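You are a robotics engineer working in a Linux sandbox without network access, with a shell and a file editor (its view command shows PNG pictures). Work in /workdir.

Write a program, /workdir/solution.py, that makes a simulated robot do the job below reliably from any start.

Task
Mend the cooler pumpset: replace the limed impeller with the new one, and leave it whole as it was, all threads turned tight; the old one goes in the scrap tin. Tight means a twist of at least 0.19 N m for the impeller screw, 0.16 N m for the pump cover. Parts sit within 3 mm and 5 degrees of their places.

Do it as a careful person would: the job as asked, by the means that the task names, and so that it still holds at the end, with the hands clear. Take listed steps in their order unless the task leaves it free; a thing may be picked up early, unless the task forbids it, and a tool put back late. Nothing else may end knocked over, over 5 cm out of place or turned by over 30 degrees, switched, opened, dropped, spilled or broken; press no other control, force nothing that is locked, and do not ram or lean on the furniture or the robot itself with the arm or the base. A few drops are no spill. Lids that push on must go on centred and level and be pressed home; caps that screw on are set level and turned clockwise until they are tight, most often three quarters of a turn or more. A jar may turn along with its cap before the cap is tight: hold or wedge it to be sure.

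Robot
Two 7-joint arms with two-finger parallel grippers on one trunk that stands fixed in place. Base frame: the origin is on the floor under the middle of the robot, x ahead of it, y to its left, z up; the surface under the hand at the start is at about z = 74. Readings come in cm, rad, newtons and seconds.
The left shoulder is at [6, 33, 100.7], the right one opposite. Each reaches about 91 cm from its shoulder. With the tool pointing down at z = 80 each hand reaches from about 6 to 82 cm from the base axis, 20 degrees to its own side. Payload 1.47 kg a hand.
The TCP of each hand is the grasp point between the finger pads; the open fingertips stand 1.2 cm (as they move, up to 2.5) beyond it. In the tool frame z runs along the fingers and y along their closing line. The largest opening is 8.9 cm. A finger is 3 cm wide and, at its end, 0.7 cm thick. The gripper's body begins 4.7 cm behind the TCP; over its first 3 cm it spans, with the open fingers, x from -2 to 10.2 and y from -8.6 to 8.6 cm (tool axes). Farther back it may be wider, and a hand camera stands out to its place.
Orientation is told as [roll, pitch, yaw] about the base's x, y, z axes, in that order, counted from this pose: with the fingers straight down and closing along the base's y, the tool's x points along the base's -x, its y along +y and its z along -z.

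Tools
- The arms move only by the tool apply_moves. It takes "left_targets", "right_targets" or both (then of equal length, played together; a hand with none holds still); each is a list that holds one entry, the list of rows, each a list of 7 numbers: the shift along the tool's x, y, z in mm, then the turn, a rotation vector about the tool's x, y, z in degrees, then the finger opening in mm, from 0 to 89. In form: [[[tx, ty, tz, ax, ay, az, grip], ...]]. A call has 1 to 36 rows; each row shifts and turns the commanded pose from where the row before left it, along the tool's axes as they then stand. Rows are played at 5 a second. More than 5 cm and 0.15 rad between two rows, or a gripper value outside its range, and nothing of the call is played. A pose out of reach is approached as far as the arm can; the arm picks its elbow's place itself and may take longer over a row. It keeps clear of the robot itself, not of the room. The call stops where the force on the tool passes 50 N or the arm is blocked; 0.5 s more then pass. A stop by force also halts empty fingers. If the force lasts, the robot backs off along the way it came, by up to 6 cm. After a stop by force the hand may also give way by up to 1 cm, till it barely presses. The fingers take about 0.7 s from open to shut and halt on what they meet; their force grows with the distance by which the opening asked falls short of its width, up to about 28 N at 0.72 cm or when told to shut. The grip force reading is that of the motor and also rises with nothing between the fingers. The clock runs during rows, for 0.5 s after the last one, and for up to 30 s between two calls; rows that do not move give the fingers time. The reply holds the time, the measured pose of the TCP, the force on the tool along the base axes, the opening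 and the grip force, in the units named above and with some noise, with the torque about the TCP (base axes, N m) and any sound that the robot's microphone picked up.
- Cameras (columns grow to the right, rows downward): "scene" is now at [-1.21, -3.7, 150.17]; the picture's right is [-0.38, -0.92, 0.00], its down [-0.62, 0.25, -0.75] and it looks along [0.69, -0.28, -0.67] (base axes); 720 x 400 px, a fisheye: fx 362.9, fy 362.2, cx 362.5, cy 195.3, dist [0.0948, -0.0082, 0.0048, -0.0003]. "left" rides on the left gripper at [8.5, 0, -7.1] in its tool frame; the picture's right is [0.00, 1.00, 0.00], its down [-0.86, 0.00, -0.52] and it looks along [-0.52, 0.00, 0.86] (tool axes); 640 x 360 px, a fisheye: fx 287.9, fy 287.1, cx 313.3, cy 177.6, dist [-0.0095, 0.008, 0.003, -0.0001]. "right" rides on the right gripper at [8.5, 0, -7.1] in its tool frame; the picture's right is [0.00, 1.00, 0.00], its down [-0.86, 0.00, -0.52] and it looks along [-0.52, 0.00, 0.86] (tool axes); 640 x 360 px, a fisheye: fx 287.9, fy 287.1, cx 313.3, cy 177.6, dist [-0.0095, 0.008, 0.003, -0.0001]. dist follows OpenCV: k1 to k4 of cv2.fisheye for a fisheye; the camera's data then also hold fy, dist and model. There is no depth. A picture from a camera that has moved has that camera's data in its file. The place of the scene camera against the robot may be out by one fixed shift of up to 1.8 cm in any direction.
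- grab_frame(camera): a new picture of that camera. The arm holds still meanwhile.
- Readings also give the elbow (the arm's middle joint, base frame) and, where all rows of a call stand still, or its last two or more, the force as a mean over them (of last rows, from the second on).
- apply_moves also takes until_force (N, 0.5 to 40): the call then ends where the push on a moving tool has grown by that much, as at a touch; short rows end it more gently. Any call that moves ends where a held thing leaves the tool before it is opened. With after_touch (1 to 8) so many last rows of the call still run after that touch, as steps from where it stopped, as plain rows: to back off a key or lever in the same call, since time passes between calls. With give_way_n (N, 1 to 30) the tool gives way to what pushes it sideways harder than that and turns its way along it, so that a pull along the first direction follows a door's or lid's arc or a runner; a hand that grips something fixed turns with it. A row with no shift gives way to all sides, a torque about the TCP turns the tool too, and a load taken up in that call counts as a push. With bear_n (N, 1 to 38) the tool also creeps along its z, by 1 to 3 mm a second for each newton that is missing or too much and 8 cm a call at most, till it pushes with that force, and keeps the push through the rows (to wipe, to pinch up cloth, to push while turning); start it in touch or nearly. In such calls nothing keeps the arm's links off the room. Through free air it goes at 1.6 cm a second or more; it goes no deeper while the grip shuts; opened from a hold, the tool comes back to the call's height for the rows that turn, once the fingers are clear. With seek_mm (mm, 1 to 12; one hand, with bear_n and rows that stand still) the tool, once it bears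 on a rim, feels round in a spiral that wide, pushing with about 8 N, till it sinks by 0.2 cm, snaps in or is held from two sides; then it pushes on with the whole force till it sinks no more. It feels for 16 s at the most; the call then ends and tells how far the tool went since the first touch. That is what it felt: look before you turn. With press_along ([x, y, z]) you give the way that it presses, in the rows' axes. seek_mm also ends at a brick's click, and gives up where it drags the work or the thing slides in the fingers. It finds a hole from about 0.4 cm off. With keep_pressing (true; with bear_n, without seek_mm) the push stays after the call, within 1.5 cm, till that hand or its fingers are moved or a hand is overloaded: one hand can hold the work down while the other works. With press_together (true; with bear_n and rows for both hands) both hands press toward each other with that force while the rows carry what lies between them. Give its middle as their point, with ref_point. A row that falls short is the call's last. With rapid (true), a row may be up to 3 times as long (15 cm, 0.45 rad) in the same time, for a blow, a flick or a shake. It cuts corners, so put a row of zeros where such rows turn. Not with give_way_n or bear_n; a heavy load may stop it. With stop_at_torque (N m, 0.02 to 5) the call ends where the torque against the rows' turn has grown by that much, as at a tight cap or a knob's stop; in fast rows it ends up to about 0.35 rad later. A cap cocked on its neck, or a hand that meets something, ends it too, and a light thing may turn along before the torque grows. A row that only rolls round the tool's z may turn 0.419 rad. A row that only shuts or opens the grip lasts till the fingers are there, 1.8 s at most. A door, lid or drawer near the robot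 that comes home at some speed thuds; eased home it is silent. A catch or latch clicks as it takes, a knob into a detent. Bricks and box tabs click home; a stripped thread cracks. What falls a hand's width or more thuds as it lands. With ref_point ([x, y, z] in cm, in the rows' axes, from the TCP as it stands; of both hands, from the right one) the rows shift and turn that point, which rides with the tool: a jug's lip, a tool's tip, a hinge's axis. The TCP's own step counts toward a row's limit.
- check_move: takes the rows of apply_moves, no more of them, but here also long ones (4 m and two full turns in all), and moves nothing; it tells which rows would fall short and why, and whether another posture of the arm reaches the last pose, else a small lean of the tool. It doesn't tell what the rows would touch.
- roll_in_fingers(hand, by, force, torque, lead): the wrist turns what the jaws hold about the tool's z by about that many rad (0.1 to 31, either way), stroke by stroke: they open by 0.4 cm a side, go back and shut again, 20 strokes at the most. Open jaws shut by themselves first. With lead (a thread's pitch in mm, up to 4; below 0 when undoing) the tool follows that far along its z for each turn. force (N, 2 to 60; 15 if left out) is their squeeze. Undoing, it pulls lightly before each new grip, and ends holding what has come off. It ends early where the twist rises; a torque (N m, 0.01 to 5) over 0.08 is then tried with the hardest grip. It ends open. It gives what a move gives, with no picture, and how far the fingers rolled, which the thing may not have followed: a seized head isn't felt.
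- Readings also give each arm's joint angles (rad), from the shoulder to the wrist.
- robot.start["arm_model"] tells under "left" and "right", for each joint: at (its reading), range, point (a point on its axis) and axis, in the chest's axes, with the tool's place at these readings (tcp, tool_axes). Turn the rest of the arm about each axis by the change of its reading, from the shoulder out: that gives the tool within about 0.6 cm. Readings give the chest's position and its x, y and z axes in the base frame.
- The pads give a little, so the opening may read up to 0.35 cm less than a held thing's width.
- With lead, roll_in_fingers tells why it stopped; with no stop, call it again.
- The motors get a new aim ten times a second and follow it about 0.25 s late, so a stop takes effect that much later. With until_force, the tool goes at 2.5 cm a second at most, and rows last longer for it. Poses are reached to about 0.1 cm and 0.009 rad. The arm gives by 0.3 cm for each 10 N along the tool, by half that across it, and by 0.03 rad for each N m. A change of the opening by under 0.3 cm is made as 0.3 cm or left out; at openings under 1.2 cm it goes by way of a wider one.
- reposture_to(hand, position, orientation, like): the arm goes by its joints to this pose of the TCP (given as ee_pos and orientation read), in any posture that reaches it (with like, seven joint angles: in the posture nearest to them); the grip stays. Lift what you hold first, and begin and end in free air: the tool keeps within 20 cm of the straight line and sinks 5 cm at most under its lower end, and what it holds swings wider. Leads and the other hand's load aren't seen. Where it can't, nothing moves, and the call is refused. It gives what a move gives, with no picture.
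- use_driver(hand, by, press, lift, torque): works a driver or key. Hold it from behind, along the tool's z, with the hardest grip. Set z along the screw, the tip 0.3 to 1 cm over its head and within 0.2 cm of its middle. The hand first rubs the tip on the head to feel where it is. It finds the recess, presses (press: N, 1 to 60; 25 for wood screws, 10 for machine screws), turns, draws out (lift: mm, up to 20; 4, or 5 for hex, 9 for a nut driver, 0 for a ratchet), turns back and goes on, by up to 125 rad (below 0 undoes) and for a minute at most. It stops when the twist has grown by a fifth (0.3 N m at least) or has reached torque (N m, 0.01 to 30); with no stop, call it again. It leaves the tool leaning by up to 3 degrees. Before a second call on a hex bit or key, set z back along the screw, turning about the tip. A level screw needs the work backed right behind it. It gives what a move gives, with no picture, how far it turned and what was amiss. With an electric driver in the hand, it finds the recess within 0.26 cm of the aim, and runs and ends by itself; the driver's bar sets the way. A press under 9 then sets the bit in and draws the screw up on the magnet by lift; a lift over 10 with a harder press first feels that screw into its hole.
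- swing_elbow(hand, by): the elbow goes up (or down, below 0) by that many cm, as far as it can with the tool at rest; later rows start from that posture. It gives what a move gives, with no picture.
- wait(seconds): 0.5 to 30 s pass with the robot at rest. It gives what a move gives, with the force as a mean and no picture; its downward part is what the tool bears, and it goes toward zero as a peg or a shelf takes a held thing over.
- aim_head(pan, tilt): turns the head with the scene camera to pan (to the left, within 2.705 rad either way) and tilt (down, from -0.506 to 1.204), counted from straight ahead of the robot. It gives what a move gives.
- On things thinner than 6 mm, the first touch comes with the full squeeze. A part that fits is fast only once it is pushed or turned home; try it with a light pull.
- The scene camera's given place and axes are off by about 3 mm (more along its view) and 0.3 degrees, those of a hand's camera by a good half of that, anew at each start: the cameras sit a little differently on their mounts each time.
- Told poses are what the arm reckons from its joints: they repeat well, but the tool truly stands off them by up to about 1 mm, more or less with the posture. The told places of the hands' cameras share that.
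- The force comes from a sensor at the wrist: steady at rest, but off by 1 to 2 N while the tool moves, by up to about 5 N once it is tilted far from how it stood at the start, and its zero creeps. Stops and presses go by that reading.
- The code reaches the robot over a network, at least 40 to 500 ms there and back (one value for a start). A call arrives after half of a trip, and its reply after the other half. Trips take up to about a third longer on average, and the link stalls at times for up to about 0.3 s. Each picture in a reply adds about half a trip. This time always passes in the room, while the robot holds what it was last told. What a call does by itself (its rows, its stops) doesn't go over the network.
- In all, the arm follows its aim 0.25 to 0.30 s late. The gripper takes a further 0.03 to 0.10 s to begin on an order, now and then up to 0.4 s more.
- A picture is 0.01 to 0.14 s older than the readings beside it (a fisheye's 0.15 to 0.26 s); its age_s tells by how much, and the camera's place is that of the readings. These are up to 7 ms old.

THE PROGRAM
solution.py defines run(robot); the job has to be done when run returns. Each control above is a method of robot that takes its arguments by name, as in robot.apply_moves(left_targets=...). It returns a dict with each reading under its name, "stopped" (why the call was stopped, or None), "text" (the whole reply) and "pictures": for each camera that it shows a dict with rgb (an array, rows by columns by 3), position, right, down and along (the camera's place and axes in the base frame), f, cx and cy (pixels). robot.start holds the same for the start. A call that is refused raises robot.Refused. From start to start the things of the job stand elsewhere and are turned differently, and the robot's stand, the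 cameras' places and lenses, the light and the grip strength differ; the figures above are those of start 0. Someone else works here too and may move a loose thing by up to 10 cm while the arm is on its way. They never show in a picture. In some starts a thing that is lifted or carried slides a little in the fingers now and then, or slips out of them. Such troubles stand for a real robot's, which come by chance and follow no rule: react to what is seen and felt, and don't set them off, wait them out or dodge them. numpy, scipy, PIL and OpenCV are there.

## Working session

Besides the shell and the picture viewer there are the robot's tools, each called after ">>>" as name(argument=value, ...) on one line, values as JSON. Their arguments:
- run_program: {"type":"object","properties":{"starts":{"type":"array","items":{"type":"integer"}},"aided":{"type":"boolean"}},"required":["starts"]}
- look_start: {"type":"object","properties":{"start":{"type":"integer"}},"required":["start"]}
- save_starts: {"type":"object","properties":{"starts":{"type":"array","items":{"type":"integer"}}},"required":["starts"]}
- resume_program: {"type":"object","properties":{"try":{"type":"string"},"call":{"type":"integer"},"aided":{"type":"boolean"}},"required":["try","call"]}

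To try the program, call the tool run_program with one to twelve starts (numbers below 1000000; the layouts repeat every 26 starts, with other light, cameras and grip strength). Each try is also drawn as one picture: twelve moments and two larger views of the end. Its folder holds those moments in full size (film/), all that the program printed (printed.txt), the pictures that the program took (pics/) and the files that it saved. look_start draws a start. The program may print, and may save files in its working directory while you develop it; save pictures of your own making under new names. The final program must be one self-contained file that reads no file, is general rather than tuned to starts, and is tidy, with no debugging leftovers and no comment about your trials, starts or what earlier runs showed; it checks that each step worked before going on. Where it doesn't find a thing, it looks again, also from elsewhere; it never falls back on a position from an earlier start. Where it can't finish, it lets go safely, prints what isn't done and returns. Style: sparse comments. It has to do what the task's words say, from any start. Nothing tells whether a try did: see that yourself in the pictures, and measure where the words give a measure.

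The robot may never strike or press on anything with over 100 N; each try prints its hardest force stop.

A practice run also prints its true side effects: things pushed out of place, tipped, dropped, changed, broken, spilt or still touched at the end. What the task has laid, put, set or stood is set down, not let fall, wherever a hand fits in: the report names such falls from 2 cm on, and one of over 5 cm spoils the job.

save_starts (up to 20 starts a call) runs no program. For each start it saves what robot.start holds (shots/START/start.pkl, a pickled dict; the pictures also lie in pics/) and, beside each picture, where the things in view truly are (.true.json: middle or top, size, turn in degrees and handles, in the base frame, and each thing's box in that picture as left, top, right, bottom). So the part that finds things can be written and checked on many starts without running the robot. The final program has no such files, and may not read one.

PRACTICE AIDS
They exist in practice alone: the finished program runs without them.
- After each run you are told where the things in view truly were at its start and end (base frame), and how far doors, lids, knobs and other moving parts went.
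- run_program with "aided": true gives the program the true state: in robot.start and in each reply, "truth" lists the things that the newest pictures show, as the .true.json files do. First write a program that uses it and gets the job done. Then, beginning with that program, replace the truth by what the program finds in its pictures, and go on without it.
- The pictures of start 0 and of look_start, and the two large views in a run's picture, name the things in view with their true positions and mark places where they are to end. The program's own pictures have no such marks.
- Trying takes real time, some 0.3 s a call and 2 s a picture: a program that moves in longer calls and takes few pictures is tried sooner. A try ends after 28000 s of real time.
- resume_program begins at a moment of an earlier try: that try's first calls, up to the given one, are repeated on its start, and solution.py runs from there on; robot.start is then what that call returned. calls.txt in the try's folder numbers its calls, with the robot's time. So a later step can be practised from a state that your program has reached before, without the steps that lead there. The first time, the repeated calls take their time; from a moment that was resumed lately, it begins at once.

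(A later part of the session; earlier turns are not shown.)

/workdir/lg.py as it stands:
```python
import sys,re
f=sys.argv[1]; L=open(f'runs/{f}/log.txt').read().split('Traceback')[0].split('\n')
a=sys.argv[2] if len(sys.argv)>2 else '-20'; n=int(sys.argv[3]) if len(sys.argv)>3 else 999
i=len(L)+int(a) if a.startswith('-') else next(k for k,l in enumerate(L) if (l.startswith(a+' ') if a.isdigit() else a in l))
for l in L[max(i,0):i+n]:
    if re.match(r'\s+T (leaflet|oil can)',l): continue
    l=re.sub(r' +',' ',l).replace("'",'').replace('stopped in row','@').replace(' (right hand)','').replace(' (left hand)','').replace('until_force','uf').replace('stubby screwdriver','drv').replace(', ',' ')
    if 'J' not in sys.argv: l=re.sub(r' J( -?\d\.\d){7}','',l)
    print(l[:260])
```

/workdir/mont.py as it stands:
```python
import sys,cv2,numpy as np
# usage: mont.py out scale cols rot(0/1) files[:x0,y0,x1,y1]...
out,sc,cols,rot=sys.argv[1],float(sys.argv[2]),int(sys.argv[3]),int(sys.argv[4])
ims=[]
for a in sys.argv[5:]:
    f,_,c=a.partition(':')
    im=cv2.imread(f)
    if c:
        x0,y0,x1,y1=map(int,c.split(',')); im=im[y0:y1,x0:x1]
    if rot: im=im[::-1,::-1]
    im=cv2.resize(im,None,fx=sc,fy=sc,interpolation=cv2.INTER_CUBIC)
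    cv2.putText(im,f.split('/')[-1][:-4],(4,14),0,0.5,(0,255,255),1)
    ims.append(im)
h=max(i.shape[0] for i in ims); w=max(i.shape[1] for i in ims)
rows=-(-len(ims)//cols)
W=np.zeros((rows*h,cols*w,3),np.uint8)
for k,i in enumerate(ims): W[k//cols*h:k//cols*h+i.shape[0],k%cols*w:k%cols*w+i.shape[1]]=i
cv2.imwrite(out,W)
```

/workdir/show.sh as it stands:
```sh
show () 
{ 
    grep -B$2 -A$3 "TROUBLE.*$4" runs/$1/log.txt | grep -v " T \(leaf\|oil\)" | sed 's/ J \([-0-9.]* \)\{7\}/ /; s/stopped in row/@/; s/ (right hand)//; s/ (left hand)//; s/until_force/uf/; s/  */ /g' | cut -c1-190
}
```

```bash
cd /workdir && source show.sh; for p in strainer cover "new impeller" screw; do echo -n "$p: "; grep -h ">> insert $p" runs/029*/log.txt runs/021*/log.txt | awk '{printf "%s ", $NF}'; echo; done; grep -h ">> seek" runs/029*/log.txt | tr '\n' ' '; echo; show 029_start393 22 3 "too tight"; echo; show 029_start398 8 3 "not where"
```

```text
strainer: 0.14 0.18 0.13 0.26 0.31 0.13 0.1 0.12 0.05 0.1 0.16 0.11 0.43 0.22 0.12 0.15 0.07 0.12 0.14 0.09 0.22 0.14 
cover: 0.02 0.02 -0.02 0.16 0.12 -0.06 0.11 -0.07 0.02 0.01 0.95 0.03 -0.01 0.0 -0.0 -0.02 -0.0 -0.02 0.15 -0.05 
new impeller: -0.02 0.05 -0.05 0.16 -0.0 0.01 0.03 -0.04 -0.0 0.07 0.02 0.05 0.01 -0.02 -0.05 -0.08 0.06 2.66 -0.02 0.07 -0.0 
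screw: 0.02 0.03 0.08 0.06 0.01 0.04 0.04 0.01 0.03 0.52 0.04 0.01 0.02 0.04 0.03 0.04 0.05 0.02 0.03 0.2 
   >> seek 0.31    >> seek 0.26    >> seek 0.04    >> seek -0.03    >> seek 0.44 
 >> route right None 0 [ 69. -32. 88.] [ 69. -32. 88.] [89, 89, 89]
102 t333.2 R r8 [68.88, -31.71, 87.94] [ 0. 0. 179.2] F [-0.1, -0.2, 0.5] Tz -0.02 w 5.41 
103 grab_frame {'camera': 'right'}
 >> sight screwdriver [ 68.75 -32.09 74.76] 0.85
 >> flats 90.7
104 t334.4 R r1 [68.79, -32.1, 87.63] [ -0.1 0.1 -179.3] F [0.1, -0.1, 0.4] Tz -0.01 w 5.41 
105 t337.5 R r12 {'uf': 5.0} [68.74, -32.07, 81.96] [ 0. 0. -179.3] F [-0.1, -0.1, 0.3] Tz -0.01 w 5.41 
106 t338.8 R r1 [68.74, -32.07, 81.99] [ 0. 0.1 -179.3] F [0.1, 0.1, 0.8] Tz -0.01 w 3.36 
 T stubby screwdriver [69.3, -32.1, 79.5] tilt 83 yaw 6.0 rel [0.55 0.04 2.49]
107 t342.1 R r8 [68.81, -32.06, 81.97] [ 0.2 0.2 -89.3] F [1.4, -0.1, 0.6] Tz -0.02 w 3.15 
 T stubby screwdriver [69.3, -32.0, 79.6] tilt 81 yaw -3.0 rel [0.05 0.48 2.37]
108 t344.0 R r6 [68.71, -32.08, 87.14] [ 0.1 0.2 -89.3] F [0.0, -0.2, -0.1] Tz -0.03 w 3.15 
 T stubby screwdriver [69.2, -32.1, 84.7] tilt 82 yaw -4.0 rel [-0.03 0.48 2.44]
 >> route right screwdriver 0 [ 69. -32. 87.] [ 65. -5. 102.] [88, 88, 88, 88, 88, 88, 89, 95, 96, 100, 102, 102, 102]
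109 t348.6 R r19 [64.99, -4.99, 102.54] [ 0.2 0.1 -4.7] F [-0.1, 0.0, -0.4] Tz -0.01 w 3.15 
 T stubby screwdriver [65.0, -4.6, 100.2] tilt 82 yaw 80.0 rel [0.02 0.38 2.34]
110 t350.7 R r7 {'uf': 3.0} [64.96, -5.01, 99.92] [ 0.2 0.2 -4.7] F [-0.1, -0.2, -0.2] Tz -0.01 w 3.15 
 T stubby screwdriver [65.0, -4.6, 97.5] tilt 82 yaw 80.0 rel [-0.01 0.4 2.42]
111 t352.0 R r3 [64.96, -5.01, 99.93] [ 0.2 0.2 -4.7] F [0.0, -0.1, -0.2] Tz -0.01 w 3.15 
112 t382.7 R use_driver {'by': -2.44, 'press': 10, 'lift': 4} [64.93, -5.11, 99.35] [ -1.3 -0.3 -133.7] F [0.0, -0.3, -0.2] Tz -0.02 w 3.15 turned: -2.426
 T stubby screwdriver [65.2, -5.3, 96.9] tilt 83 yaw -47.0 rel [0.06 0.38 2.44]
 >> tip [-0.18 -0.04 1.73]
 >> TROUBLE the screw was still too tight for the fingers
 >> route right screwdriver 0 [65. -5. 99.] [ 69. -32. 88.] [102, 102, 102, 101, 96, 95, 89, 88, 88, 88, 88, 88]
113 t387.2 R r18 [68.71, -32.04, 88.42] [ -0.2 0.1 -89.5] F [0.3, -0.1, -0.2] Tz 0.0 w 3.15 
 T stubby screwdriver [69.1, -32.0, 86.0] tilt 82 yaw -1.0 rel [0.03 0.4 2.42]

184 grab_frame {'camera': 'right'}
 >> sight screwdriver [ 69.81 -29.23 74.77] 0.54
 >> flats -20.22
 >> plan screwdriver 4.27 Pose(p=array([ 69.81, -29.23, 81.96]), yaw=np.float64(-290.2163436910579), tilt=array([-0., 0., 0.]))
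 >> route right None 0 [ 69. -32. 88.] [ 70. -29. 88.] [89, 89, 89, 89]
185 t506.8 R r9 [69.75, -29.27, 87.96] [ 0.1 -0.1 69.6] F [0.2, -0.2, 0.0] Tz 0.01 w 5.45 
186 grab_frame {'camera': 'right'}
 >> sight screwdriver [ 70.2 -29.87 74.77] 0.39
 >> TROUBLE the screwdriver is not where it was
 >> route right None 0 [ 70. -29. 88.] [ 72. -9. 101.] [88, 88, 88, 89, 91, 92, 94, 96, 97, 99, 101]
187 t510.2 R r13 [71.97, -8.53, 101.02] [ -5.4 5. 154.7] F [0.0, -0.7, -0.4] Tz 0.02 w 8.84 
188 grab_frame {'camera': 'right'}
```

```bash
cd /workdir && source show.sh; python3 lg.py 029_start393 "STEP loosen" 62 | grep -v route | cut -c1-170
```

```text
 >> STEP loosen_screw
 >> plan screwdriver 4.25 Pose(p=array([ 68.99 -32.87 81.95]) yaw=np.float64(-270.0) tilt=array([-0. -0. 0.]))
48 t126.3 R r20 [68.97 -32.87 87.91] [ 0.1 -0.1 90. ] F [0.0 -0.2 0.3] Tz 0.0 w 5.47 
49 grab_frame {camera: right}
 >> sight screwdriver [ 68.8 -31.72 74.76] 0.86
 >> flats -0.22
50 t127.6 R r1 [68.77 -31.73 87.61] [ 0.1 -0.1 90. ] F [-0.2 -0.2 0.0] Tz -0.01 w 5.47 
51 t130.7 R r12 {uf: 5.0} [68.79 -31.69 81.98] [ 0.1 -0.1 90. ] F [-0.2 0.0 0.2] Tz 0.0 w 5.47 
52 t132.5 R r1 [68.83 -31.71 81.99] [ 0. -0.1 90. ] F [4.1 0.1 0.3] Tz 0.0 w 3.45 
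53 t136.0 R r8 [68.81 -31.78 81.98] [ 0.3 0.2 179.8] F [0.0 -2.2 0.4] Tz 0.0 w 3.13 
 T drv [69.0 -31.5 79.5] tilt 85 yaw 89.0 rel [ 0.18 -0.29 2.48]
54 t137.9 R r6 [68.76 -31.72 87.22] [ 0.1 0.2 179.8] F [-0.1 0.0 -0.6] Tz -0.01 w 3.13 
 T drv [68.9 -31.4 84.8] tilt 85 yaw 88.0 rel [ 0.13 -0.33 2.42]
55 t143.3 R r23 [64.99 -4.91 102.45] [-0.1 0. -4.6] F [0.2 0.0 -0.6] Tz -0.01 w 3.13 
 T drv [64.8 -5.2 100.1] tilt 85 yaw -91.0 rel [ 0.17 -0.3 2.35]
56 t145.4 R r7 {uf: 3.0} [64.98 -4.92 99.88] [-0.1 0. -4.6] F [-0.1 0.0 -0.6] Tz -0.01 w 3.13 
 T drv [64.8 -5.2 97.5] tilt 85 yaw -91.0 rel [ 0.16 -0.29 2.38]
57 t146.7 R r3 [64.98 -4.92 99.87] [-0.1 0. -4.6] F [0.0 -0.1 -0.6] Tz 0.0 w 3.13 
58 t214.7 R use_driver {by: -2.44 press: 10 lift: 4} [64.85 -5.07 99.46] [ -1.2 -1.1 -26.2] F [-0.1 -0.1 -0.2] Tz -0.01 w 3.13 turned: -2.426
 T drv [64.6 -5.4 97.1] tilt 83 yaw -102.0 rel [ 0.12 -0.36 2.37]
 >> tip [-0.06 -0.28 1.84]
59 t221.1 R r27 [68.72 -31.71 88.52] [-0.4 0.3 89.8] F [0.1 -0.1 -0.4] Tz -0.02 w 3.13 
 T drv [69.1 -31.9 86.1] tilt 84 yaw 1.0 rel [ 0.18 -0.36 2.42]
60 t225.8 R r36 {uf: 5.85} [68.71 -31.75 86.22] [-0.4 0.3 89.8] F [0.1 -0.1 1.0] Tz -0.01 w 3.13 @ 20: TOUCH
 T drv [69.1 -31.9 83.8] tilt 84 yaw 1.0 rel [ 0.14 -0.37 2.42]
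61 t227.3 R r29 {uf: 5.85} [68.72 -31.75 86.22] [-0.4 0.3 89.8] F [-0.1 -0.2 1.4] Tz 0.0 w 3.13 @ 4: TOUCH
62 t232.0 R r3 {bear_n: 5 seek_mm: 5} [69.05 -31.74 84.62] [-0.7 0.3 89.8] F [-0.3 0.1 1.0] Tz -0.01 w 3.13 @ 3: it sank and bears again or is held from two sides the rig
 T drv [69.4 -31.9 82.2] tilt 83 yaw -1.0 rel [ 0.15 -0.32 2.42]
 >> hole screwdriver [0. 0. 0.] 2.67
63 t233.9 R r22 {uf: 8.78} [69.06 -31.74 84.62] [-0.7 0.3 89.8] F [-0.5 0.3 0.8] Tz -0.01 w 3.13 @ 6: TOUCH
64 t235.8 R r5 [69.05 -31.74 90.71] [-0.6 0.3 89.8] F [0.1 0.0 0.4] Tz -0.01 w 4.71 
 T drv [69.3 -32.0 79.5] tilt 83 yaw -2.0 
 >> STEP remove_impeller
65 t239.5 R r13 [71.88 -8.43 100.77] [ -5.2 4.9 155. ] F [0.1 0.1 1.0] Tz -0.01 w 8.83 
66 grab_frame {camera: right}
 T impeller screw [65.0 -5.0 91.4] tilt 0 yaw -90.0 
 T limed impeller [65.0 -5.0 90.3] tilt 0 yaw -90.0 
67 t243.6 R r15 [62.85 -12.76 100.83] [-0.2 0.2 75.2] F [-0.1 0.4 0.5] Tz -0.01 w 8.83 
68 grab_frame {camera: right}
69 t248.4 R r19 [54.91 -54.01 101.95] [-0.1 0.1 75.2] F [0.0 0.0 0.7] Tz -0.01 w 8.83 
70 t254.0 L r24 [71.71 -1.29 100.7] [ 12.1 9.2 -154.1] F [-0.2 0.2 0.0] Tz 0.0 w 8.88 
71 grab_frame {camera: left}
72 t257.9 L r15 [62.92 2.72 100.81] [ 0. 0. -74.6] F [0.1 0.4 0.2] Tz 0.01 w 8.88 
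73 grab_frame {camera: left}
74 t263.7 L r24 [54.95 54.06 101.94] [ 0.1 -0.1 -74.7] F [-0.1 0.2 0.3] Tz 0.01 w 8.88 
75 t269.5 R r23 [64.95 -4.98 96.35] [-0.2 0.1 55.2] F [-0.1 0.0 0.5] Tz -0.01 w 2.44 
76 t271.4 R r3 [64.96 -4.98 95.36] [-0.2 0.2 55.3] F [0.1 0.0 0.6] Tz -0.02 w 0.0 
77 t274.1 R r15 {uf: 2.0} [64.98 -4.97 94.49] [-0.1 0.2 55.3] F [0.1 -0.2 1.2] Tz -0.01 w 0.0 @ 10: TOUCH
78 t275.0 R r1 [64.94 -4.96 95.08] [-0.2 0.1 55.3] F [0.1 -0.3 0.7] Tz -0.02 w 0.0 
 >> top screw 0.02
79 t276.7 R r4 [64.96 -4.96 94.44] [-0.2 0.1 55.3] F [-0.2 -0.4 0.6] Tz -0.02 w 1.4 
```

```bash
cd /workdir && python3 lg.py 029_start398 "STEP tighten" 90 | grep -v route | cut -c1-170; grep -n "T stubby" runs/029_start398/log.txt | head -20 | cut -c1-130
```

```text
 >> STEP tighten_screw
 >> plan screwdriver 4.24 Pose(p=array([ 69.13 -31.96 81.96]) yaw=np.float64(-269.77586853270793) tilt=array([-0. -0. 0.]))
183 t504.2 R r24 [69.06 -31.97 87.95] [-0.1 0. 90. ] F [0.0 -0.2 0.0] Tz 0.0 w 5.45 
184 grab_frame {camera: right}
 >> sight screwdriver [ 69.81 -29.23 74.77] 0.54
 >> flats -20.22
 >> plan screwdriver 4.27 Pose(p=array([ 69.81 -29.23 81.96]) yaw=np.float64(-290.2163436910579) tilt=array([-0. 0. 0.]))
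185 t506.8 R r9 [69.75 -29.27 87.96] [ 0.1 -0.1 69.6] F [0.2 -0.2 0.0] Tz 0.01 w 5.45 
186 grab_frame {camera: right}
 >> sight screwdriver [ 70.2 -29.87 74.77] 0.39
 >> TROUBLE the screwdriver is not where it was
187 t510.2 R r13 [71.97 -8.53 101.02] [ -5.4 5. 154.7] F [0.0 -0.7 -0.4] Tz 0.02 w 8.84 
188 grab_frame {camera: right}
189 t514.7 R r19 [62.93 -12.76 101.06] [ 0.1 -0.1 75.1] F [0.2 -0.4 -0.1] Tz 0.0 w 8.84 
190 grab_frame {camera: right}
191 t519.2 R r19 [55.01 -54.05 101.95] [ 0.1 -0.1 75.1] F [0.2 -0.2 0.1] Tz 0.01 w 8.84 
192 t524.7 L r24 [71.51 -1.4 101.08] [ 12.3 9.2 -154.3] F [-0.1 -0.4 0.0] Tz 0.01 w 8.87 
193 grab_frame {camera: left}
194 t528.6 L r16 [62.81 2.66 101.1] [ 0. -0.4 -75. ] F [0.1 0.0 -0.1] Tz 0.01 w 8.87 
195 grab_frame {camera: left}
 >> find screwdriver changes [ 68.3 -32.75 76.86] [0.06 0.04 1. ] 0.67
196 t538.2 L r24 [54.98 53.96 101.94] [ 0.2 -0.2 -75.3] F [0.1 -0.5 -0.2] Tz 0.0 w 8.87 
197 t541.3 R r12 [65.54 -33.7 93.99] [ 0.1 0. 20.4] F [0.1 -0.5 -0.1] Tz 0.0 w 8.84 
198 grab_frame {camera: right}
199 t543.8 R r9 [69.36 -35.91 94.01] [ 0.1 0.1 100.6] F [0.1 -0.5 0.0] Tz 0.0 w 8.84 
200 grab_frame {camera: right}
201 t546.3 R r9 [72.25 -32.43 93.96] [ 0. 0.1 -179.5] F [0.2 -0.4 0.0] Tz 0.0 w 8.84 
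202 grab_frame {camera: right}
 >> check screwdriver [ 68.74 -32.46 83.84] [ 69.11 -32.04 77.5 ] [ 0.01 -0.03 1. ] 0.53
 >> STEP tighten_screw
 >> plan screwdriver 4.27 Pose(p=array([ 69.13 -31.96 81.96]) yaw=np.float64(-290.2163436910579) tilt=array([-0. 0. 0.]))
203 t552.7 R r12 [69.15 -32.04 87.95] [ 0. -0.2 69.6] F [0.3 -0.3 -0.1] Tz 0.01 w 5.45 
204 grab_frame {camera: right}
 >> sight screwdriver [ 69.69 -29.41 74.77] 0.48
 >> flats 1.23
 >> plan screwdriver 4.24 Pose(p=array([ 69.69 -29.41 81.96]) yaw=np.float64(-268.76653050466433) tilt=array([-0. -0. 0.]))
205 t555.3 R r9 [69.7 -29.42 87.93] [ 0. -0.2 91.2] F [0.4 -0.3 0.1] Tz 0.01 w 5.45 
206 grab_frame {camera: right}
 >> sight screwdriver [ 69.38 -29.58 74.77] 0.44
 >> flats 9.87
207 t556.5 R r2 [69.41 -29.64 87.63] [ 0. -0.2 99.7] F [0.1 -0.4 -0.1] Tz 0.01 w 5.45 
208 t559.7 R r12 {uf: 5.0} [69.42 -29.56 82.22] [ 0.1 -0.1 99.6] F [0.2 -0.2 0.7] Tz 0.01 w 5.45 @ 12: TOUCH
209 t560.7 R r2 {uf: 5.0} [69.46 -29.56 82.21] [-0.1 0. 99.6] F [0.1 -0.3 3.8] Tz 0.0 w 5.45 
210 t561.9 R r1 [69.36 -29.13 81.85] [ 0. -0.1 100. ] F [0.8 4.5 0.1] Tz 0.04 w 0.0 
 T drv [69.3 -32.5 81.1] tilt 87 yaw -81.0 rel [3.31 0.64 0.74]
211 t563.3 R r1 [69.34 -29.01 81.87] [ 0.1 0. 100.1] F [-0.1 2.4 0.5] Tz -0.01 w 1.59 
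 T drv [69.1 -32.4 80.4] tilt 85 yaw -48.0 rel [3.3 0.83 1.47]
 >> TROUBLE the fingers missed the screwdriver
212 t566.8 R r11 [66.15 -30.44 91.81] [ 0.1 0. 23.6] F [0.1 -0.3 0.1] Tz 0.01 w 8.87 
 T drv [69.3 -32.2 79.5] tilt 83 yaw -35.0 
213 grab_frame {camera: right}
214 t569.3 R r9 [70.18 -32.38 91.84] [ -0.1 0.3 103.5] F [0.3 -0.3 -0.2] Tz 0.01 w 8.87 
215 grab_frame {camera: right}
216 t571.9 R r9 [72.85 -28.77 91.83] [ 0.2 0.2 -176.3] F [0.1 -0.5 0.1] Tz 0.0 w 8.87 
217 grab_frame {camera: right}
 >> find screwdriver [ 69.34 -29.01 81.68] [ 69.13 -31.89 74. ] [0. 0. 1.] 0.59
218 t577.4 R r6 [72.62 -31.82 91.17] [ 0.2 0. -178.7] F [0.3 -0.4 0.2] Tz 0.01 w 8.87 
219 grab_frame {camera: right}
220 t579.9 R r9 [69.77 -35.35 91.11] [ -0.1 0. 100.8] F [0.3 -0.6 -0.1] Tz -0.01 w 8.87 
221 grab_frame {camera: right}
222 t582.5 R r9 [65.85 -33.2 91.1] [ 0.2 0.1 20.9] F [0.2 -0.4 0.0] Tz 0.0 w 8.87 
223 grab_frame {camera: right}
 >> check screwdriver [ 69.13 -31.89 81. ] [ 69.15 -31.95 74. ] [0. 0. 1.] 0.59
 >> STEP tighten_screw
 >> plan screwdriver 4.22 Pose(p=array([ 69.13 -31.96 81.96]) yaw=np.float64(-260.1264869432432) tilt=array([-0. -0. 0.]))
224 t588.9 R r11 [69.13 -32.01 87.99] [-0.1 0.2 99.9] F [0.2 -0.1 0.1] Tz 0.01 w 5.39 
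225 grab_frame {camera: right}
 >> sight screwdriver [ 69.28 -31.92 74.77] 0.89
 >> flats -33.78
226 t591.0 R r6 [69.35 -31.85 87.59] [ 0. 0. 56.3] F [0.3 -0.3 -0.1] Tz 0.02 w 5.39 
20:        T stubby screwdriver [69.0, -31.6, 79.5] tilt 83 yaw 90.0 
97:        T stubby screwdriver [69.1, -31.6, 79.5] tilt 84 yaw 102.0 rel [-0.33  0.03  2.48]
99:        T stubby screwdriver [69.1, -31.6, 79.5] tilt 83 yaw 89.0 rel [-0.   -0.36  2.5 ]
101:        T stubby screwdriver [69.1, -31.6, 84.8] tilt 83 yaw 89.0 rel [-0.01 -0.37  2.45]
104:        T stubby screwdriver [65.1, -5.3, 100.6] tilt 83 yaw -92.0 rel [-0.08 -0.33  2.  ]
106:        T stubby screwdriver [65.1, -5.3, 98.1] tilt 83 yaw -92.0 rel [-0.1  -0.38  2.  ]
109:        T stubby screwdriver [64.7, -5.3, 96.9] tilt 83 yaw -154.0 rel [-0.07 -0.34  2.03]
113:        T stubby screwdriver [69.6, -31.8, 86.4] tilt 83 yaw 4.0 rel [-0.14 -0.43  1.96]
115:        T stubby screwdriver [69.7, -31.8, 83.8] tilt 83 yaw 4.0 rel [-0.15 -0.44  2.02]
118:        T stubby screwdriver [69.4, -32.0, 82.2] tilt 83 yaw 6.0 rel [-0.16 -0.39  2.03]
371:        T stubby screwdriver [69.3, -32.5, 81.1] tilt 87 yaw -81.0 rel [3.31 0.64 0.74]
373:        T stubby screwdriver [69.1, -32.4, 80.4] tilt 85 yaw -48.0 rel [3.3  0.83 1.47]
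377:        T stubby screwdriver [69.3, -32.2, 79.5] tilt 83 yaw -35.0 
406:        T stubby screwdriver [69.4, -32.2, 79.5] tilt 85 yaw -34.0 rel [ 0.15 -0.27  2.46]
408:        T stubby screwdriver [69.4, -32.1, 79.5] tilt 83 yaw -54.0 rel [0.21 0.06 2.45]
420:        T stubby screwdriver [69.3, -32.1, 79.5] tilt 83 yaw -38.0 rel [-0.13  0.35  2.5 ]
422:        T stubby screwdriver [69.3, -32.1, 84.7] tilt 83 yaw -39.0 rel [-0.14  0.34  2.49]
425:        T stubby screwdriver [65.3, -4.6, 100.2] tilt 83 yaw 87.0 rel [-0.22  0.36  2.46]
427:        T stubby screwdriver [65.3, -4.6, 97.7] tilt 83 yaw 87.0 rel [-0.2   0.44  2.46]
429:        T stubby screwdriver [65.3, -4.6, 97.6] tilt 83 yaw 87.0 rel [-0.21  0.43  2.52]
```

```bash
cd /workdir && source show.sh; show 029_start400 9 16 "tin is not" | grep -v route; echo; python3 lg.py 029_start401 "STEP remove_strainer" 75 | grep -v "route\|grab_frame" | cut -c1-170
```

```text
 T limed impeller [60.3, 37.7, 78.7] tilt 0 yaw 163.0 rel [-0.18 0.04 2.8 ]
246 t722.5 L r15 {'uf': 2.5} [60.46, 37.9, 78.59] [ 0. 0.1 -134.7] F [0.0, 0.2, 0.2] Tz -0.01 w 1.78 @ 12: TOUCH
 T limed impeller [60.3, 37.7, 75.8] tilt 0 yaw 163.0 rel [-0.26 0.03 2.79]
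 >> put limed impeller [60.5 37.88 74.4 ] 0.04
247 t723.9 L r3 [60.46, 37.87, 81.63] [ 0. 0.1 -134.7] F [0.2, 0.1, -0.3] Tz -0.02 w 3.39 
248 t725.9 L r7 [60.43, 37.85, 87.4] [ 0. 0.1 -134.7] F [0.1, 0.2, -0.4] Tz -0.01 w 3.39 
249 grab_frame {'camera': 'left'}
 >> sight scrap tin [60.25 37.38 74. ] 0.39
 >> TROUBLE the scrap tin is not where it was
250 t729.0 L r11 [54.89, 54.06, 102.01] [ 0. 0.1 -134.7] F [0.2, 0.1, -0.1] Tz -0.02 w 3.39 
251 t733.2 L reposture_to [41.94, 40.01, 110.98] [-16.9 -1.3 41.3] F [0.3, 0.2, -0.1] Tz -0.04 w 3.39 
252 t735.3 R reposture_to [41.94, -40.02, 110.98] [ 16.7 -1.3 -41.1] F [-0.2, 0.0, 0.0] Tz -0.01 w 4.72 
253 t736.6 R aim_head {'pan': -0.3, 'tilt': 0.9} [41.98, -40.04, 111.0] [ 16.7 -1.2 -41.2] F [0.3, 0.1, -0.1] Tz 0.0 w 4.72 
254 grab_frame {'camera': 'scene'}
255 grab_frame {'camera': 'left'}
256 grab_frame {'camera': 'right'}
 >> STEP scrap_old
 >> plan limed impeller 4.74 Pose(p=array([60.5 , 37.88, 78.55]), yaw=np.float64(215.11147747518677), tilt=array([ 0., -0., 0.]))
257 t741.5 R r16 [55.0, -53.96, 101.96] [ -0.1 0.3 -113.4] F [0.0, 0.0, -0.5] Tz 0.0 w 4.72 
258 t745.5 L reposture_to [55.0, 53.97, 101.98] [ -0.1 0.1 -156.7] F [0.0, 0.2, -0.2] Tz -0.01 w 3.39 
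259 t748.8 L r12 [60.46, 37.84, 84.57] [ 0.1 -0.4 -144.9] F [-0.1, 0.0, 0.0] Tz -0.01 w 3.99 
260 grab_frame {'camera': 'left'}

 >> STEP remove_strainer
24 t51.7 R r5 [65.04 -10.01 96.14] [ 0.1 0. -8.8] F [0.9 0.7 0.4] Tz -0.07 w 2.75 
25 t55.2 R r14 {uf: 40} [65.01 -10.05 100.31] [ 0.1 -0.2 -8.7] F [0.0 -0.1 -0.6] Tz -0.01 w 2.75 heard: pop
 T pump strainer [65.0 -10.0 95.5] tilt 0 yaw -90.0 rel [0.04 0.04 4.81]
26 t59.8 R r24 [56.21 -27.52 87.15] [ 0. 0. -83.8] F [-0.2 -0.2 0.3] Tz -0.01 w 0.0 @ 19: the held thing left the tool
 T pump strainer [63.4 -40.1 78.0] tilt 130 yaw -159.0 
 >> TROUBLE the strainer slipped out of the fingers
27 t63.6 R r9 [59.6 -27.11 86.13] [ -0.1 -0.1 -173.9] F [0.0 0.0 -0.1] Tz -0.01 w 8.87 
 T pump strainer [61.3 -39.3 77.7] tilt 142 yaw -155.0 
29 t66.3 R r9 [57.15 -30.83 86.11] [ -0.1 0. 106.2] F [0.2 -0.2 0.0] Tz 0.0 w 8.87 
31 t69.1 R r9 [53.11 -29.12 86.17] [-0.2 -0.1 26.4] F [-0.2 -0.1 0.0] Tz -0.01 w 8.87 
 >> find strainer [ 56.21 -27.52 76. ] [ 60.23 -41.24 80.85] [ 0.25 0.56 -0.79] 0.83
33 t73.2 R r8 [57.76 -40.13 88.19] [ 0. 0.1 13.3] F [0.0 0.0 0.1] Tz 0.0 w 8.87 
35 t76.0 R r9 [61.35 -42.78 88.18] [ 0.2 0.1 93.5] F [-0.2 -0.2 -0.4] Tz 0.01 w 8.87 
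37 t79.5 R r13 [64.52 -38.43 88.22] [ 0.1 0. -166.6] F [-0.2 -0.1 0.1] Tz 0.0 w 8.87 
 >> check strainer [ 61.11 -39.28 78.09] [ 60.4 -41.49 80.85] [ 0.23 0.57 -0.79] 0.82
 >> across strainer 142.03 10.15 Pose(p=array([ 61.21 -39.49 77.93]) yaw=np.float64(-112.21321245984956) tilt=array([ 0. -0. 0.])) 142.03 0.0
39 t83.6 R r9 [61.22 -39.44 88.87] [ -0.1 0.2 -112.3] F [0.0 -0.3 -0.2] Tz 0.0 w 8.87 
40 t91.5 R r36 {uf: 3.0} [61.25 -39.5 78.1] [ -0.1 0.2 -112.3] F [0.3 -0.1 0.4] Tz 0.0 w 8.87 
 T pump strainer [61.1 -39.3 77.7] tilt 141 yaw -154.0 rel [ 0.13 -0.21 0.4 ]
41 t92.7 R r1 {uf: 3.0} [61.27 -39.55 78.1] [ -0.1 0.2 -112.3] F [0.4 0.4 0.5] Tz 0.0 w 8.87 @ 1: TOUCH
42 t94.7 R r2 [61.25 -39.47 78.19] [ -0.2 0.2 -112.4] F [-0.2 -0.2 -0.3] Tz 0.0 w 6.8 
 T pump strainer [61.4 -39.3 77.7] tilt 141 yaw -153.0 rel [0.21 0.08 0.49]
43 t103.0 R r36 [46.08 -2.8 81.91] [ 0.1 52.2 127.9] F [0.0 -0.8 -0.8] Tz 0.05 w 6.8 
 T pump strainer [46.4 -3.2 81.8] tilt 89 yaw 38.0 rel [ 0.23 -0.01 0.47]
44 t104.5 R r4 [46.07 -2.75 80.49] [ 0.1 52.1 127.8] F [0.1 -0.3 -0.3] Tz 0.0 w 6.8 
 T pump strainer [46.4 -3.2 80.4] tilt 89 yaw 38.0 rel [0.27 0.01 0.5 ]
45 t107.5 R r15 {uf: 2.5} [46.08 -2.75 77.55] [ 0.1 52.1 127.8] F [0.3 -0.2 -0.1] Tz -0.01 w 6.8 @ 12: TOUCH
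 T pump strainer [46.4 -3.1 77.4] tilt 90 yaw 38.0 rel [ 0.17 -0.04 0.47]
 >> put strainer [44. 0. 74.] 0.01
46 t109.2 R r3 [46.0 -2.71 80.56] [ 0.1 52. 127.9] F [0.2 -0.4 -0.1] Tz -0.01 w 8.41 
47 t115.2 R r24 [44.6 -6.28 87.01] [-0.2 0.2 56.1] F [0.1 -0.4 -0.1] Tz 0.0 w 8.87 
49 t118.0 R r9 [49.06 -5.73 87.06] [ -0.1 0.1 136.2] F [0.0 -0.4 -0.3] Tz 0.0 w 8.87 
51 t120.8 R r9 [49.31 -1.29 87.02] [ 0. 0.1 -143.7] F [0.1 -0.6 -0.2] Tz 0.0 w 8.87 
 >> find strainer [46.59 -3.35 76.93] [43.94 0.05 77.45] [ 0.63 -0.78 0. ] 0.8
53 t124.3 R r5 [48.88 -0.54 87.56] [ 0. 0.1 -142.8] F [0.0 -0.3 0.2] Tz -0.01 w 8.87 
55 t127.1 R r9 [48.59 -5.07 87.57] [ 0. 0. 137.3] F [0.0 -0.6 0.1] Tz -0.01 w 8.87 
57 t129.8 R r9 [44.21 -5.59 87.56] [ 0. 0. 56.9] F [0.1 -0.3 -0.5] Tz -0.01 w 8.87 
 >> check strainer [46.13 -2.67 77.45] [43.92 0.1 77.45] [ 0.62 -0.78 0. ] 0.78
 >> across strainer 90.0 0.5 Pose(p=array([46.06 -2.6  77.3 ]) yaw=np.float64(-231.60893323028097) tilt=array([15.68 12.42 -0. ])) 70.0 0.0
59 t135.1 R r15 [46.07 -2.57 84.27] [ 0. -20. 128.5] F [0.3 -0.3 0.2] Tz -0.01 w 8.87 
60 t140.6 R r24 {uf: 3.0} [46.05 -2.59 77.34] [ 0. -20. 128.5] F [0.0 -0.2 0.3] Tz -0.01 w 8.87 
61 t142.4 R r2 [46.08 -2.58 77.38] [ 0. -20. 128.5] F [-0.4 -0.2 2.8] Tz -0.02 w 6.77 
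 T pump strainer [46.5 -3.1 77.4] tilt 90 yaw 38.0 rel [ 0.62 -0. -0.25]
62 t147.4 R r21 [44.03 -0.02 80.45] [ 0.3 69.9 113.8] F [0.1 -0.2 -0.3] Tz -0.01 w 6.77 
```

```bash
cd /workdir && source show.sh; show 029_start401 26 4 "missed the screwdriver" | grep -v "route\|grab_fr"; echo; show 029_start401 14 1 "strainer does" | grep -v "route\|grab_fr"; grep -h "sight scrap" runs/029*/log.txt | awk '{printf "%s ", $NF}'; ls runs/029_start400/pics | grep left.png | tail -8
```

```text
217 t639.2 R r13 {'stop_at_torque': 0.08} [64.99, -9.98, 94.28] [ 0.1 -0.3 50.5] F [0.1, -0.8, 3.0] Tz 0.02 w 0.88 
 T impeller screw [65.0, -10.0, 91.4] tilt 0 yaw 58.0 rel [ 0.02 -0.03 2.88]
218 t643.3 R r16 [64.95, -10.01, 94.52] [ 0. -0.1 -8.7] F [-0.2, -0.7, 0.0] Tz 0.0 w 1.4 
219 t645.1 R r9 {'uf': 2.0} [65.01, -10.0, 94.24] [ 0. -0.2 -8.9] F [0.0, -0.7, 0.2] Tz 0.0 w 1.4 @ 5: TOUCH
220 t646.4 R r2 [65.03, -9.99, 94.26] [ 0. -0.2 -8.9] F [0.6, -0.6, 2.3] Tz -0.01 w 0.88 
 >> screw height 0.01
221 t647.7 R r13 {'stop_at_torque': 0.08} [65.02, -10.0, 94.26] [ 0. -0.2 -48.7] F [0.0, -0.7, 1.6] Tz -0.01 w 0.88 @ 3: the torque grew by the amount asked
222 t648.8 R r1 [65.01, -10.01, 94.24] [ 0. -0.2 -48.6] F [0.2, -1.0, 0.0] Tz 0.01 w 2.48 
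223 t650.5 R r3 [64.97, -10.01, 95.66] [ 0.1 -0.2 -48.6] F [-0.1, -1.1, 0.1] Tz 0.01 w 0.0 
224 t653.5 R r16 {'uf': 2.0} [64.96, -9.99, 94.61] [ 0.1 -0.2 -48.6] F [-0.2, -0.5, 0.8] Tz 0.01 w 0.0 @ 12: TOUCH
225 t654.4 R r1 [65.02, -9.99, 95.18] [ 0. -0.2 -48.6] F [0.5, -0.3, -0.4] Tz 0.01 w 0.0 
 >> top screw 0.02
 >> STEP tighten_screw
 >> plan screwdriver 4.24 Pose(p=array([ 69.01, -36.79, 81.95]), yaw=np.float64(-269.74768396396894), tilt=array([-0., -0., 0.]))
226 t660.2 R r25 [68.96, -36.83, 87.96] [ 0. 0. 90.] F [0.5, -0.6, 0.2] Tz 0.01 w 5.4 
 >> sight screwdriver [ 68.73 -35.06 74.76] 0.47
 >> flats 10.8
228 t661.6 R r2 [68.73, -35.11, 87.62] [ 0. 0. 101.] F [0.3, -0.8, 0.2] Tz 0.02 w 5.4 
229 t665.0 R r12 {'uf': 5.0} [68.71, -35.03, 82.19] [ 0. 0. 100.9] F [0.5, -0.5, 0.8] Tz 0.01 w 5.4 @ 12: TOUCH
230 t666.1 R r2 {'uf': 5.0} [68.75, -35.03, 82.17] [ -0.1 0.1 100.9] F [0.3, -0.4, 2.7] Tz 0.01 w 5.4 
231 t667.4 R r1 [68.6, -35.14, 81.78] [ 0.6 0.1 100.7] F [-2.2, -2.0, 0.3] Tz -0.05 w 2.72 
 T stubby screwdriver [68.6, -36.9, 81.8] tilt 84 yaw 177.0 rel [ 1.73 0.33 -0.01]
232 t668.5 R r1 [68.7, -35.09, 81.92] [ 0.1 0.2 100.7] F [-0.3, -0.7, 0.0] Tz 0.01 w 4.28 
 T stubby screwdriver [68.6, -36.9, 79.5] tilt 83 yaw 178.0 rel [1.75 0.43 2.43]
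 >> TROUBLE the fingers missed the screwdriver
233 t672.0 R r11 [65.32, -36.15, 91.84] [ 0. -0.1 17.8] F [0.3, -0.6, -0.1] Tz 0.02 w 8.87 

295 t874.5 R r1 [43.72, 0.13, 82.56] [ 0. 0. -138.3] F [-0.3, -0.9, -0.3] Tz 0.02 w 2.75 
 T pump strainer [43.9, 0.3, 77.8] tilt 0 yaw -32.0 rel [ 0.25 -0.01 4.76]
296 t877.6 R r8 [43.81, 0.13, 82.64] [ 0.1 0. -48.5] F [-0.1, -0.5, 0.0] Tz 0.01 w 2.75 
 T pump strainer [43.8, 0.2, 77.8] tilt 0 yaw -32.0 rel [0.06 0.03 4.84]
297 t883.4 R r25 [64.94, -10.02, 101.57] [-0.1 -0.1 -8.7] F [-0.2, -0.3, -0.4] Tz 0.02 w 2.75 
 T pump strainer [64.9, -10.0, 96.5] tilt 0 yaw 4.0 rel [0.05 0.02 5.07]
298 t887.6 R r20 {'uf': 2.5} [64.91, -10.0, 96.53] [-0.1 -0.1 -8.7] F [0.2, -0.7, 0.9] Tz 0.01 w 2.75 @ 18: TOUCH
 T pump strainer [64.9, -10.0, 91.5] tilt 1 yaw 4.0 rel [0.02 0.01 5.03]
299 t888.8 R r7 {'uf': 2.5} [64.91, -9.99, 96.53] [-0.1 -0.1 -8.7] F [0.2, -0.4, 0.8] Tz 0.01 w 2.75 @ 3: TOUCH
 >> insert strainer 0.43
300 t906.1 R r3 {'bear_n': 5, 'seek_mm': 4} [64.89, -9.78, 96.54] [-0.2 -0.2 -9.1] F [-0.7, -3.1, 3.6] Tz 0.0 w 2.75 the right tool went since the first touch: [-0.04, 0.21, 0.01]
 T pump strainer [64.9, -9.8, 91.5] tilt 2 yaw 3.0 rel [ 0. -0. 5.04]
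 >> seek 0.44
 >> TROUBLE the strainer does not go into its place
0.55 0.48 0.65 0.66 0.65 0.64 0.57 0.61 0.51 0.55 0.76 0.69 0.71 0.58 0.7 0.49 0.48 0.6 0.6 0.55 0.57 0.39 0.53 0.42 0.65 0.69 282_left.png
287_left.png
292_left.png
299_left.png
304_left.png
309_left.png
314_left.png
315_left.png
```

```bash
cd /workdir && P=runs/029_start400/pics; ls $P | grep png | tail -16 | tr '\n' ' '; python3 mont.py v/a.png 1 2 0 $(ls $P/*left.png | tail -8 | sed -n '2,3p;7,8p')
```

```text
149_left.png 163_left.png 213_right.png 220_right.png 244_left.png 267_left.png 282_left.png 287_left.png 292_left.png 298_scene.png 299_left.png 300_right.png 304_left.png 309_left.png 314_left.png 315_left.png 
```

View /workdir/v/a.png

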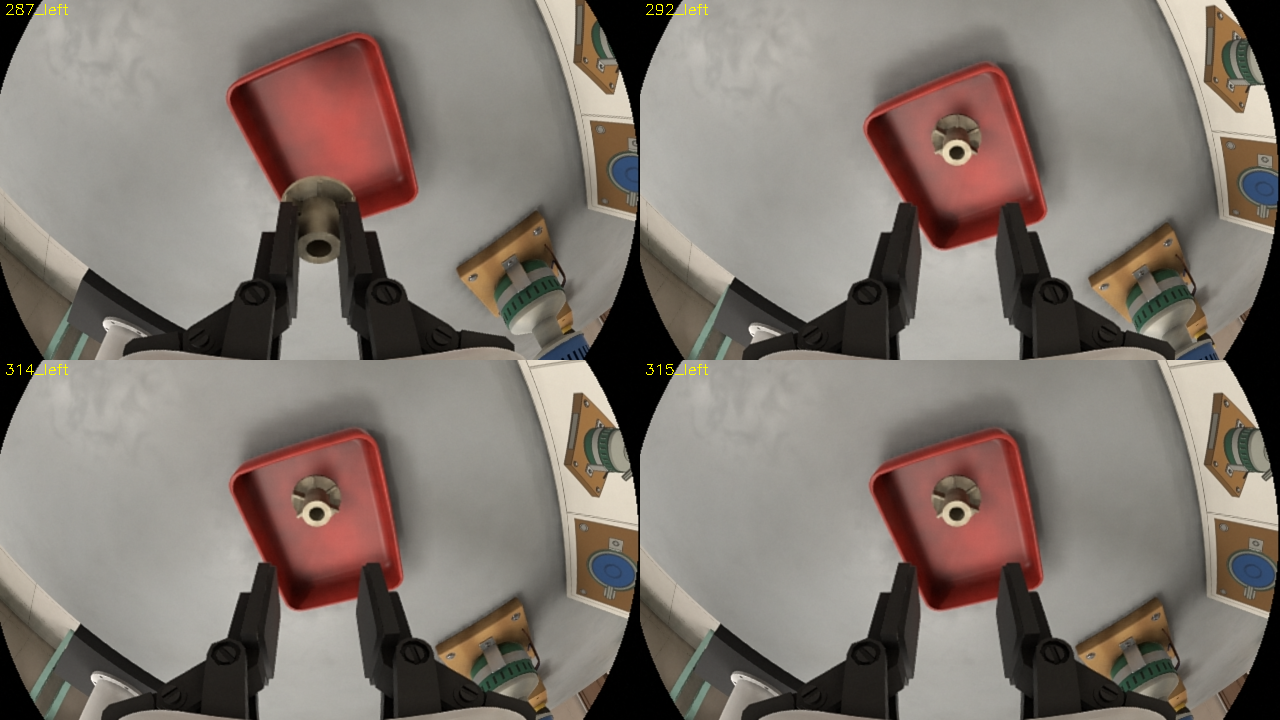

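```bash
cd /workdir && for p in "limed" "new" "cover" "strainer" "screwdriver"; do echo -n "$p: "; grep -h "sight $p" runs/029*/log.txt | awk '{printf "%s ", $NF}'; echo; done; grep -h ">> survey" runs/029*/log.txt | awk '{printf "%s:%s ", substr($3,1,5), $NF}'; echo; grep -h ">> hole" runs/029*/log.txt | awk '{printf "%s ", $NF}'; echo; grep -h ">> tip" runs/029*/log.txt | cut -c11- | tr '\n' ' '; echo;  grep -h "use_driver" runs/029*/log.txt | sed 's/.* J \([-0-9.]* \)\{7\}//' | cut -c1-60 | sort | uniq -c
```

```text
limed: 0.8 0.8 0.95 0.84 0.8 0.97 0.98 0.79 0.96 0.98 0.81 0.99 0.98 0.8 1.0 0.91 0.8 0.98 0.91 0.8 0.96 0.95 0.8 0.95 0.94 0.8 0.87 0.98 0.8 0.88 0.95 0.79 1.0 0.88 0.89 0.79 1.0 0.99 
new: 0.46 0.48 0.83 0.74 1.0 0.7 0.89 1.0 0.83 0.52 0.69 0.98 0.55 
cover: 0.76 0.74 1.0 0.66 0.99 0.96 0.76 1.0 0.73 0.73 1.0 0.61 0.7 
strainer: 0.92 0.7 0.98 0.88 0.91 0.99 0.93 0.98 0.96 0.93 0.7 0.91 1.0 0.93 0.97 0.79 1.0 0.9 0.96 0.72 1.0 0.91 0.67 0.99 1.0 0.89 0.89 
screwdriver: 0.93 0.89 0.87 0.82 0.83 0.91 0.86 0.88 0.81 0.86 0.89 0.85 0.86 0.86 0.87 0.67 0.71 0.88 0.92 0.84 0.75 0.86 0.81 0.9 0.54 0.39 0.48 0.44 0.89 0.87 0.72 0.83 0.82 0.8 0.91 0.8 0.8 0.47 0.79 0.91 
strai:0.8 screw:0.73 new:0.44 scrap:0.75 strai:0.78 screw:0.75 new:0.51 scrap:0.78 strai:0.94 screw:0.84 new:0.58 scrap:0.65 strai:0.92 screw:0.79 new:0.63 scrap:0.71 strai:0.87 screw:0.85 new:0.73 scrap:0.79 strai:0.78 screw:0.73 new:0.46 scrap:0.73 strai:0.91 screw:0.83 new:0.72 scrap:0.66 strai:0.96 screw:0.79 new:0.74 scrap:0.68 strai:0.82 screw:0.76 new:0.49 scrap:0.63 strai:0.95 screw:0.84 new:0.52 scrap:0.73 strai:0.85 screw:0.82 new:0.68 scrap:0.68 strai:0.85 screw:0.67 new:0.54 scrap:0.7 
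0.05 -0.01 -0.0 -0.05 0.02 0.03 2.67 0.02 0.01 0.0 -0.09 -0.04 0.06 0.02 0.0 0.01 -0.01 2.27 -0.29 -0.04 -0.0 2.69 0.5 2.66 0.05 
[-0.16  0.03  1.58] [ 0.15 -0.04  1.4 ] [-0.06 -0.22  1.45] [ 0.05 -0.1   1.29] [ 0.06 -0.06  1.57] [ 0.   -0.14  1.38] [-0.06 -0.28  1.84] [-0.18 -0.04  1.73] [-0.19 -0.02  1.47] [-0.08  0.14  1.56] [-0.15  0.07  1.26] [0.51 0.15 1.47] [0.44 0.34 1.33] [-0.44  0.26  1.38] [-0.21  0.39  1.41] [-0.13  0.1   1.38] [-0.12 -0.07  1.6 ] [-0.17  0.04  1.41] [-0.05  0.01  1.46] [-0.46  0.43  1.53] [-0.11  0.09  1.31] [-0.14  0.01  1.11] [0.04 0.17 1.4 ] [-0.13 -0.14  1.5 ] [-0.02 -0.24  1.37] [-0.1  -0.23  1.58] [0.65 0.66 1.31] [-0.05 -0.22  1.36] [0.63 0.14 1.69] [-0.2  -0.01  1.49] [1.21 0.12 0.22] [-0.17  0.08  1.44] 
      3  turned: -2.409
     13  turned: -2.426
      2 the bit has found no recess turned: 0.0 stopped: the bit has
      1 the bit has left its recess turned: 3.054 stopped: the bit h
      2 the twist has grown turned: 0.314 stopped: the twist has gro
      4 the twist has grown turned: 0.332 stopped: the twist has gro
      1 the twist has grown turned: 0.349 stopped: the twist has gro
      1 the twist has grown turned: 0.576 stopped: the twist has gro
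      1 the twist has grown turned: 0.593 stopped: the twist has gro
      1 the twist has grown turned: 0.611 stopped: the twist has gro
      2 the twist has grown turned: 0.873 stopped: the twist has gro
      1 the work gives way under the push turned: 6.039 stopped: the
```

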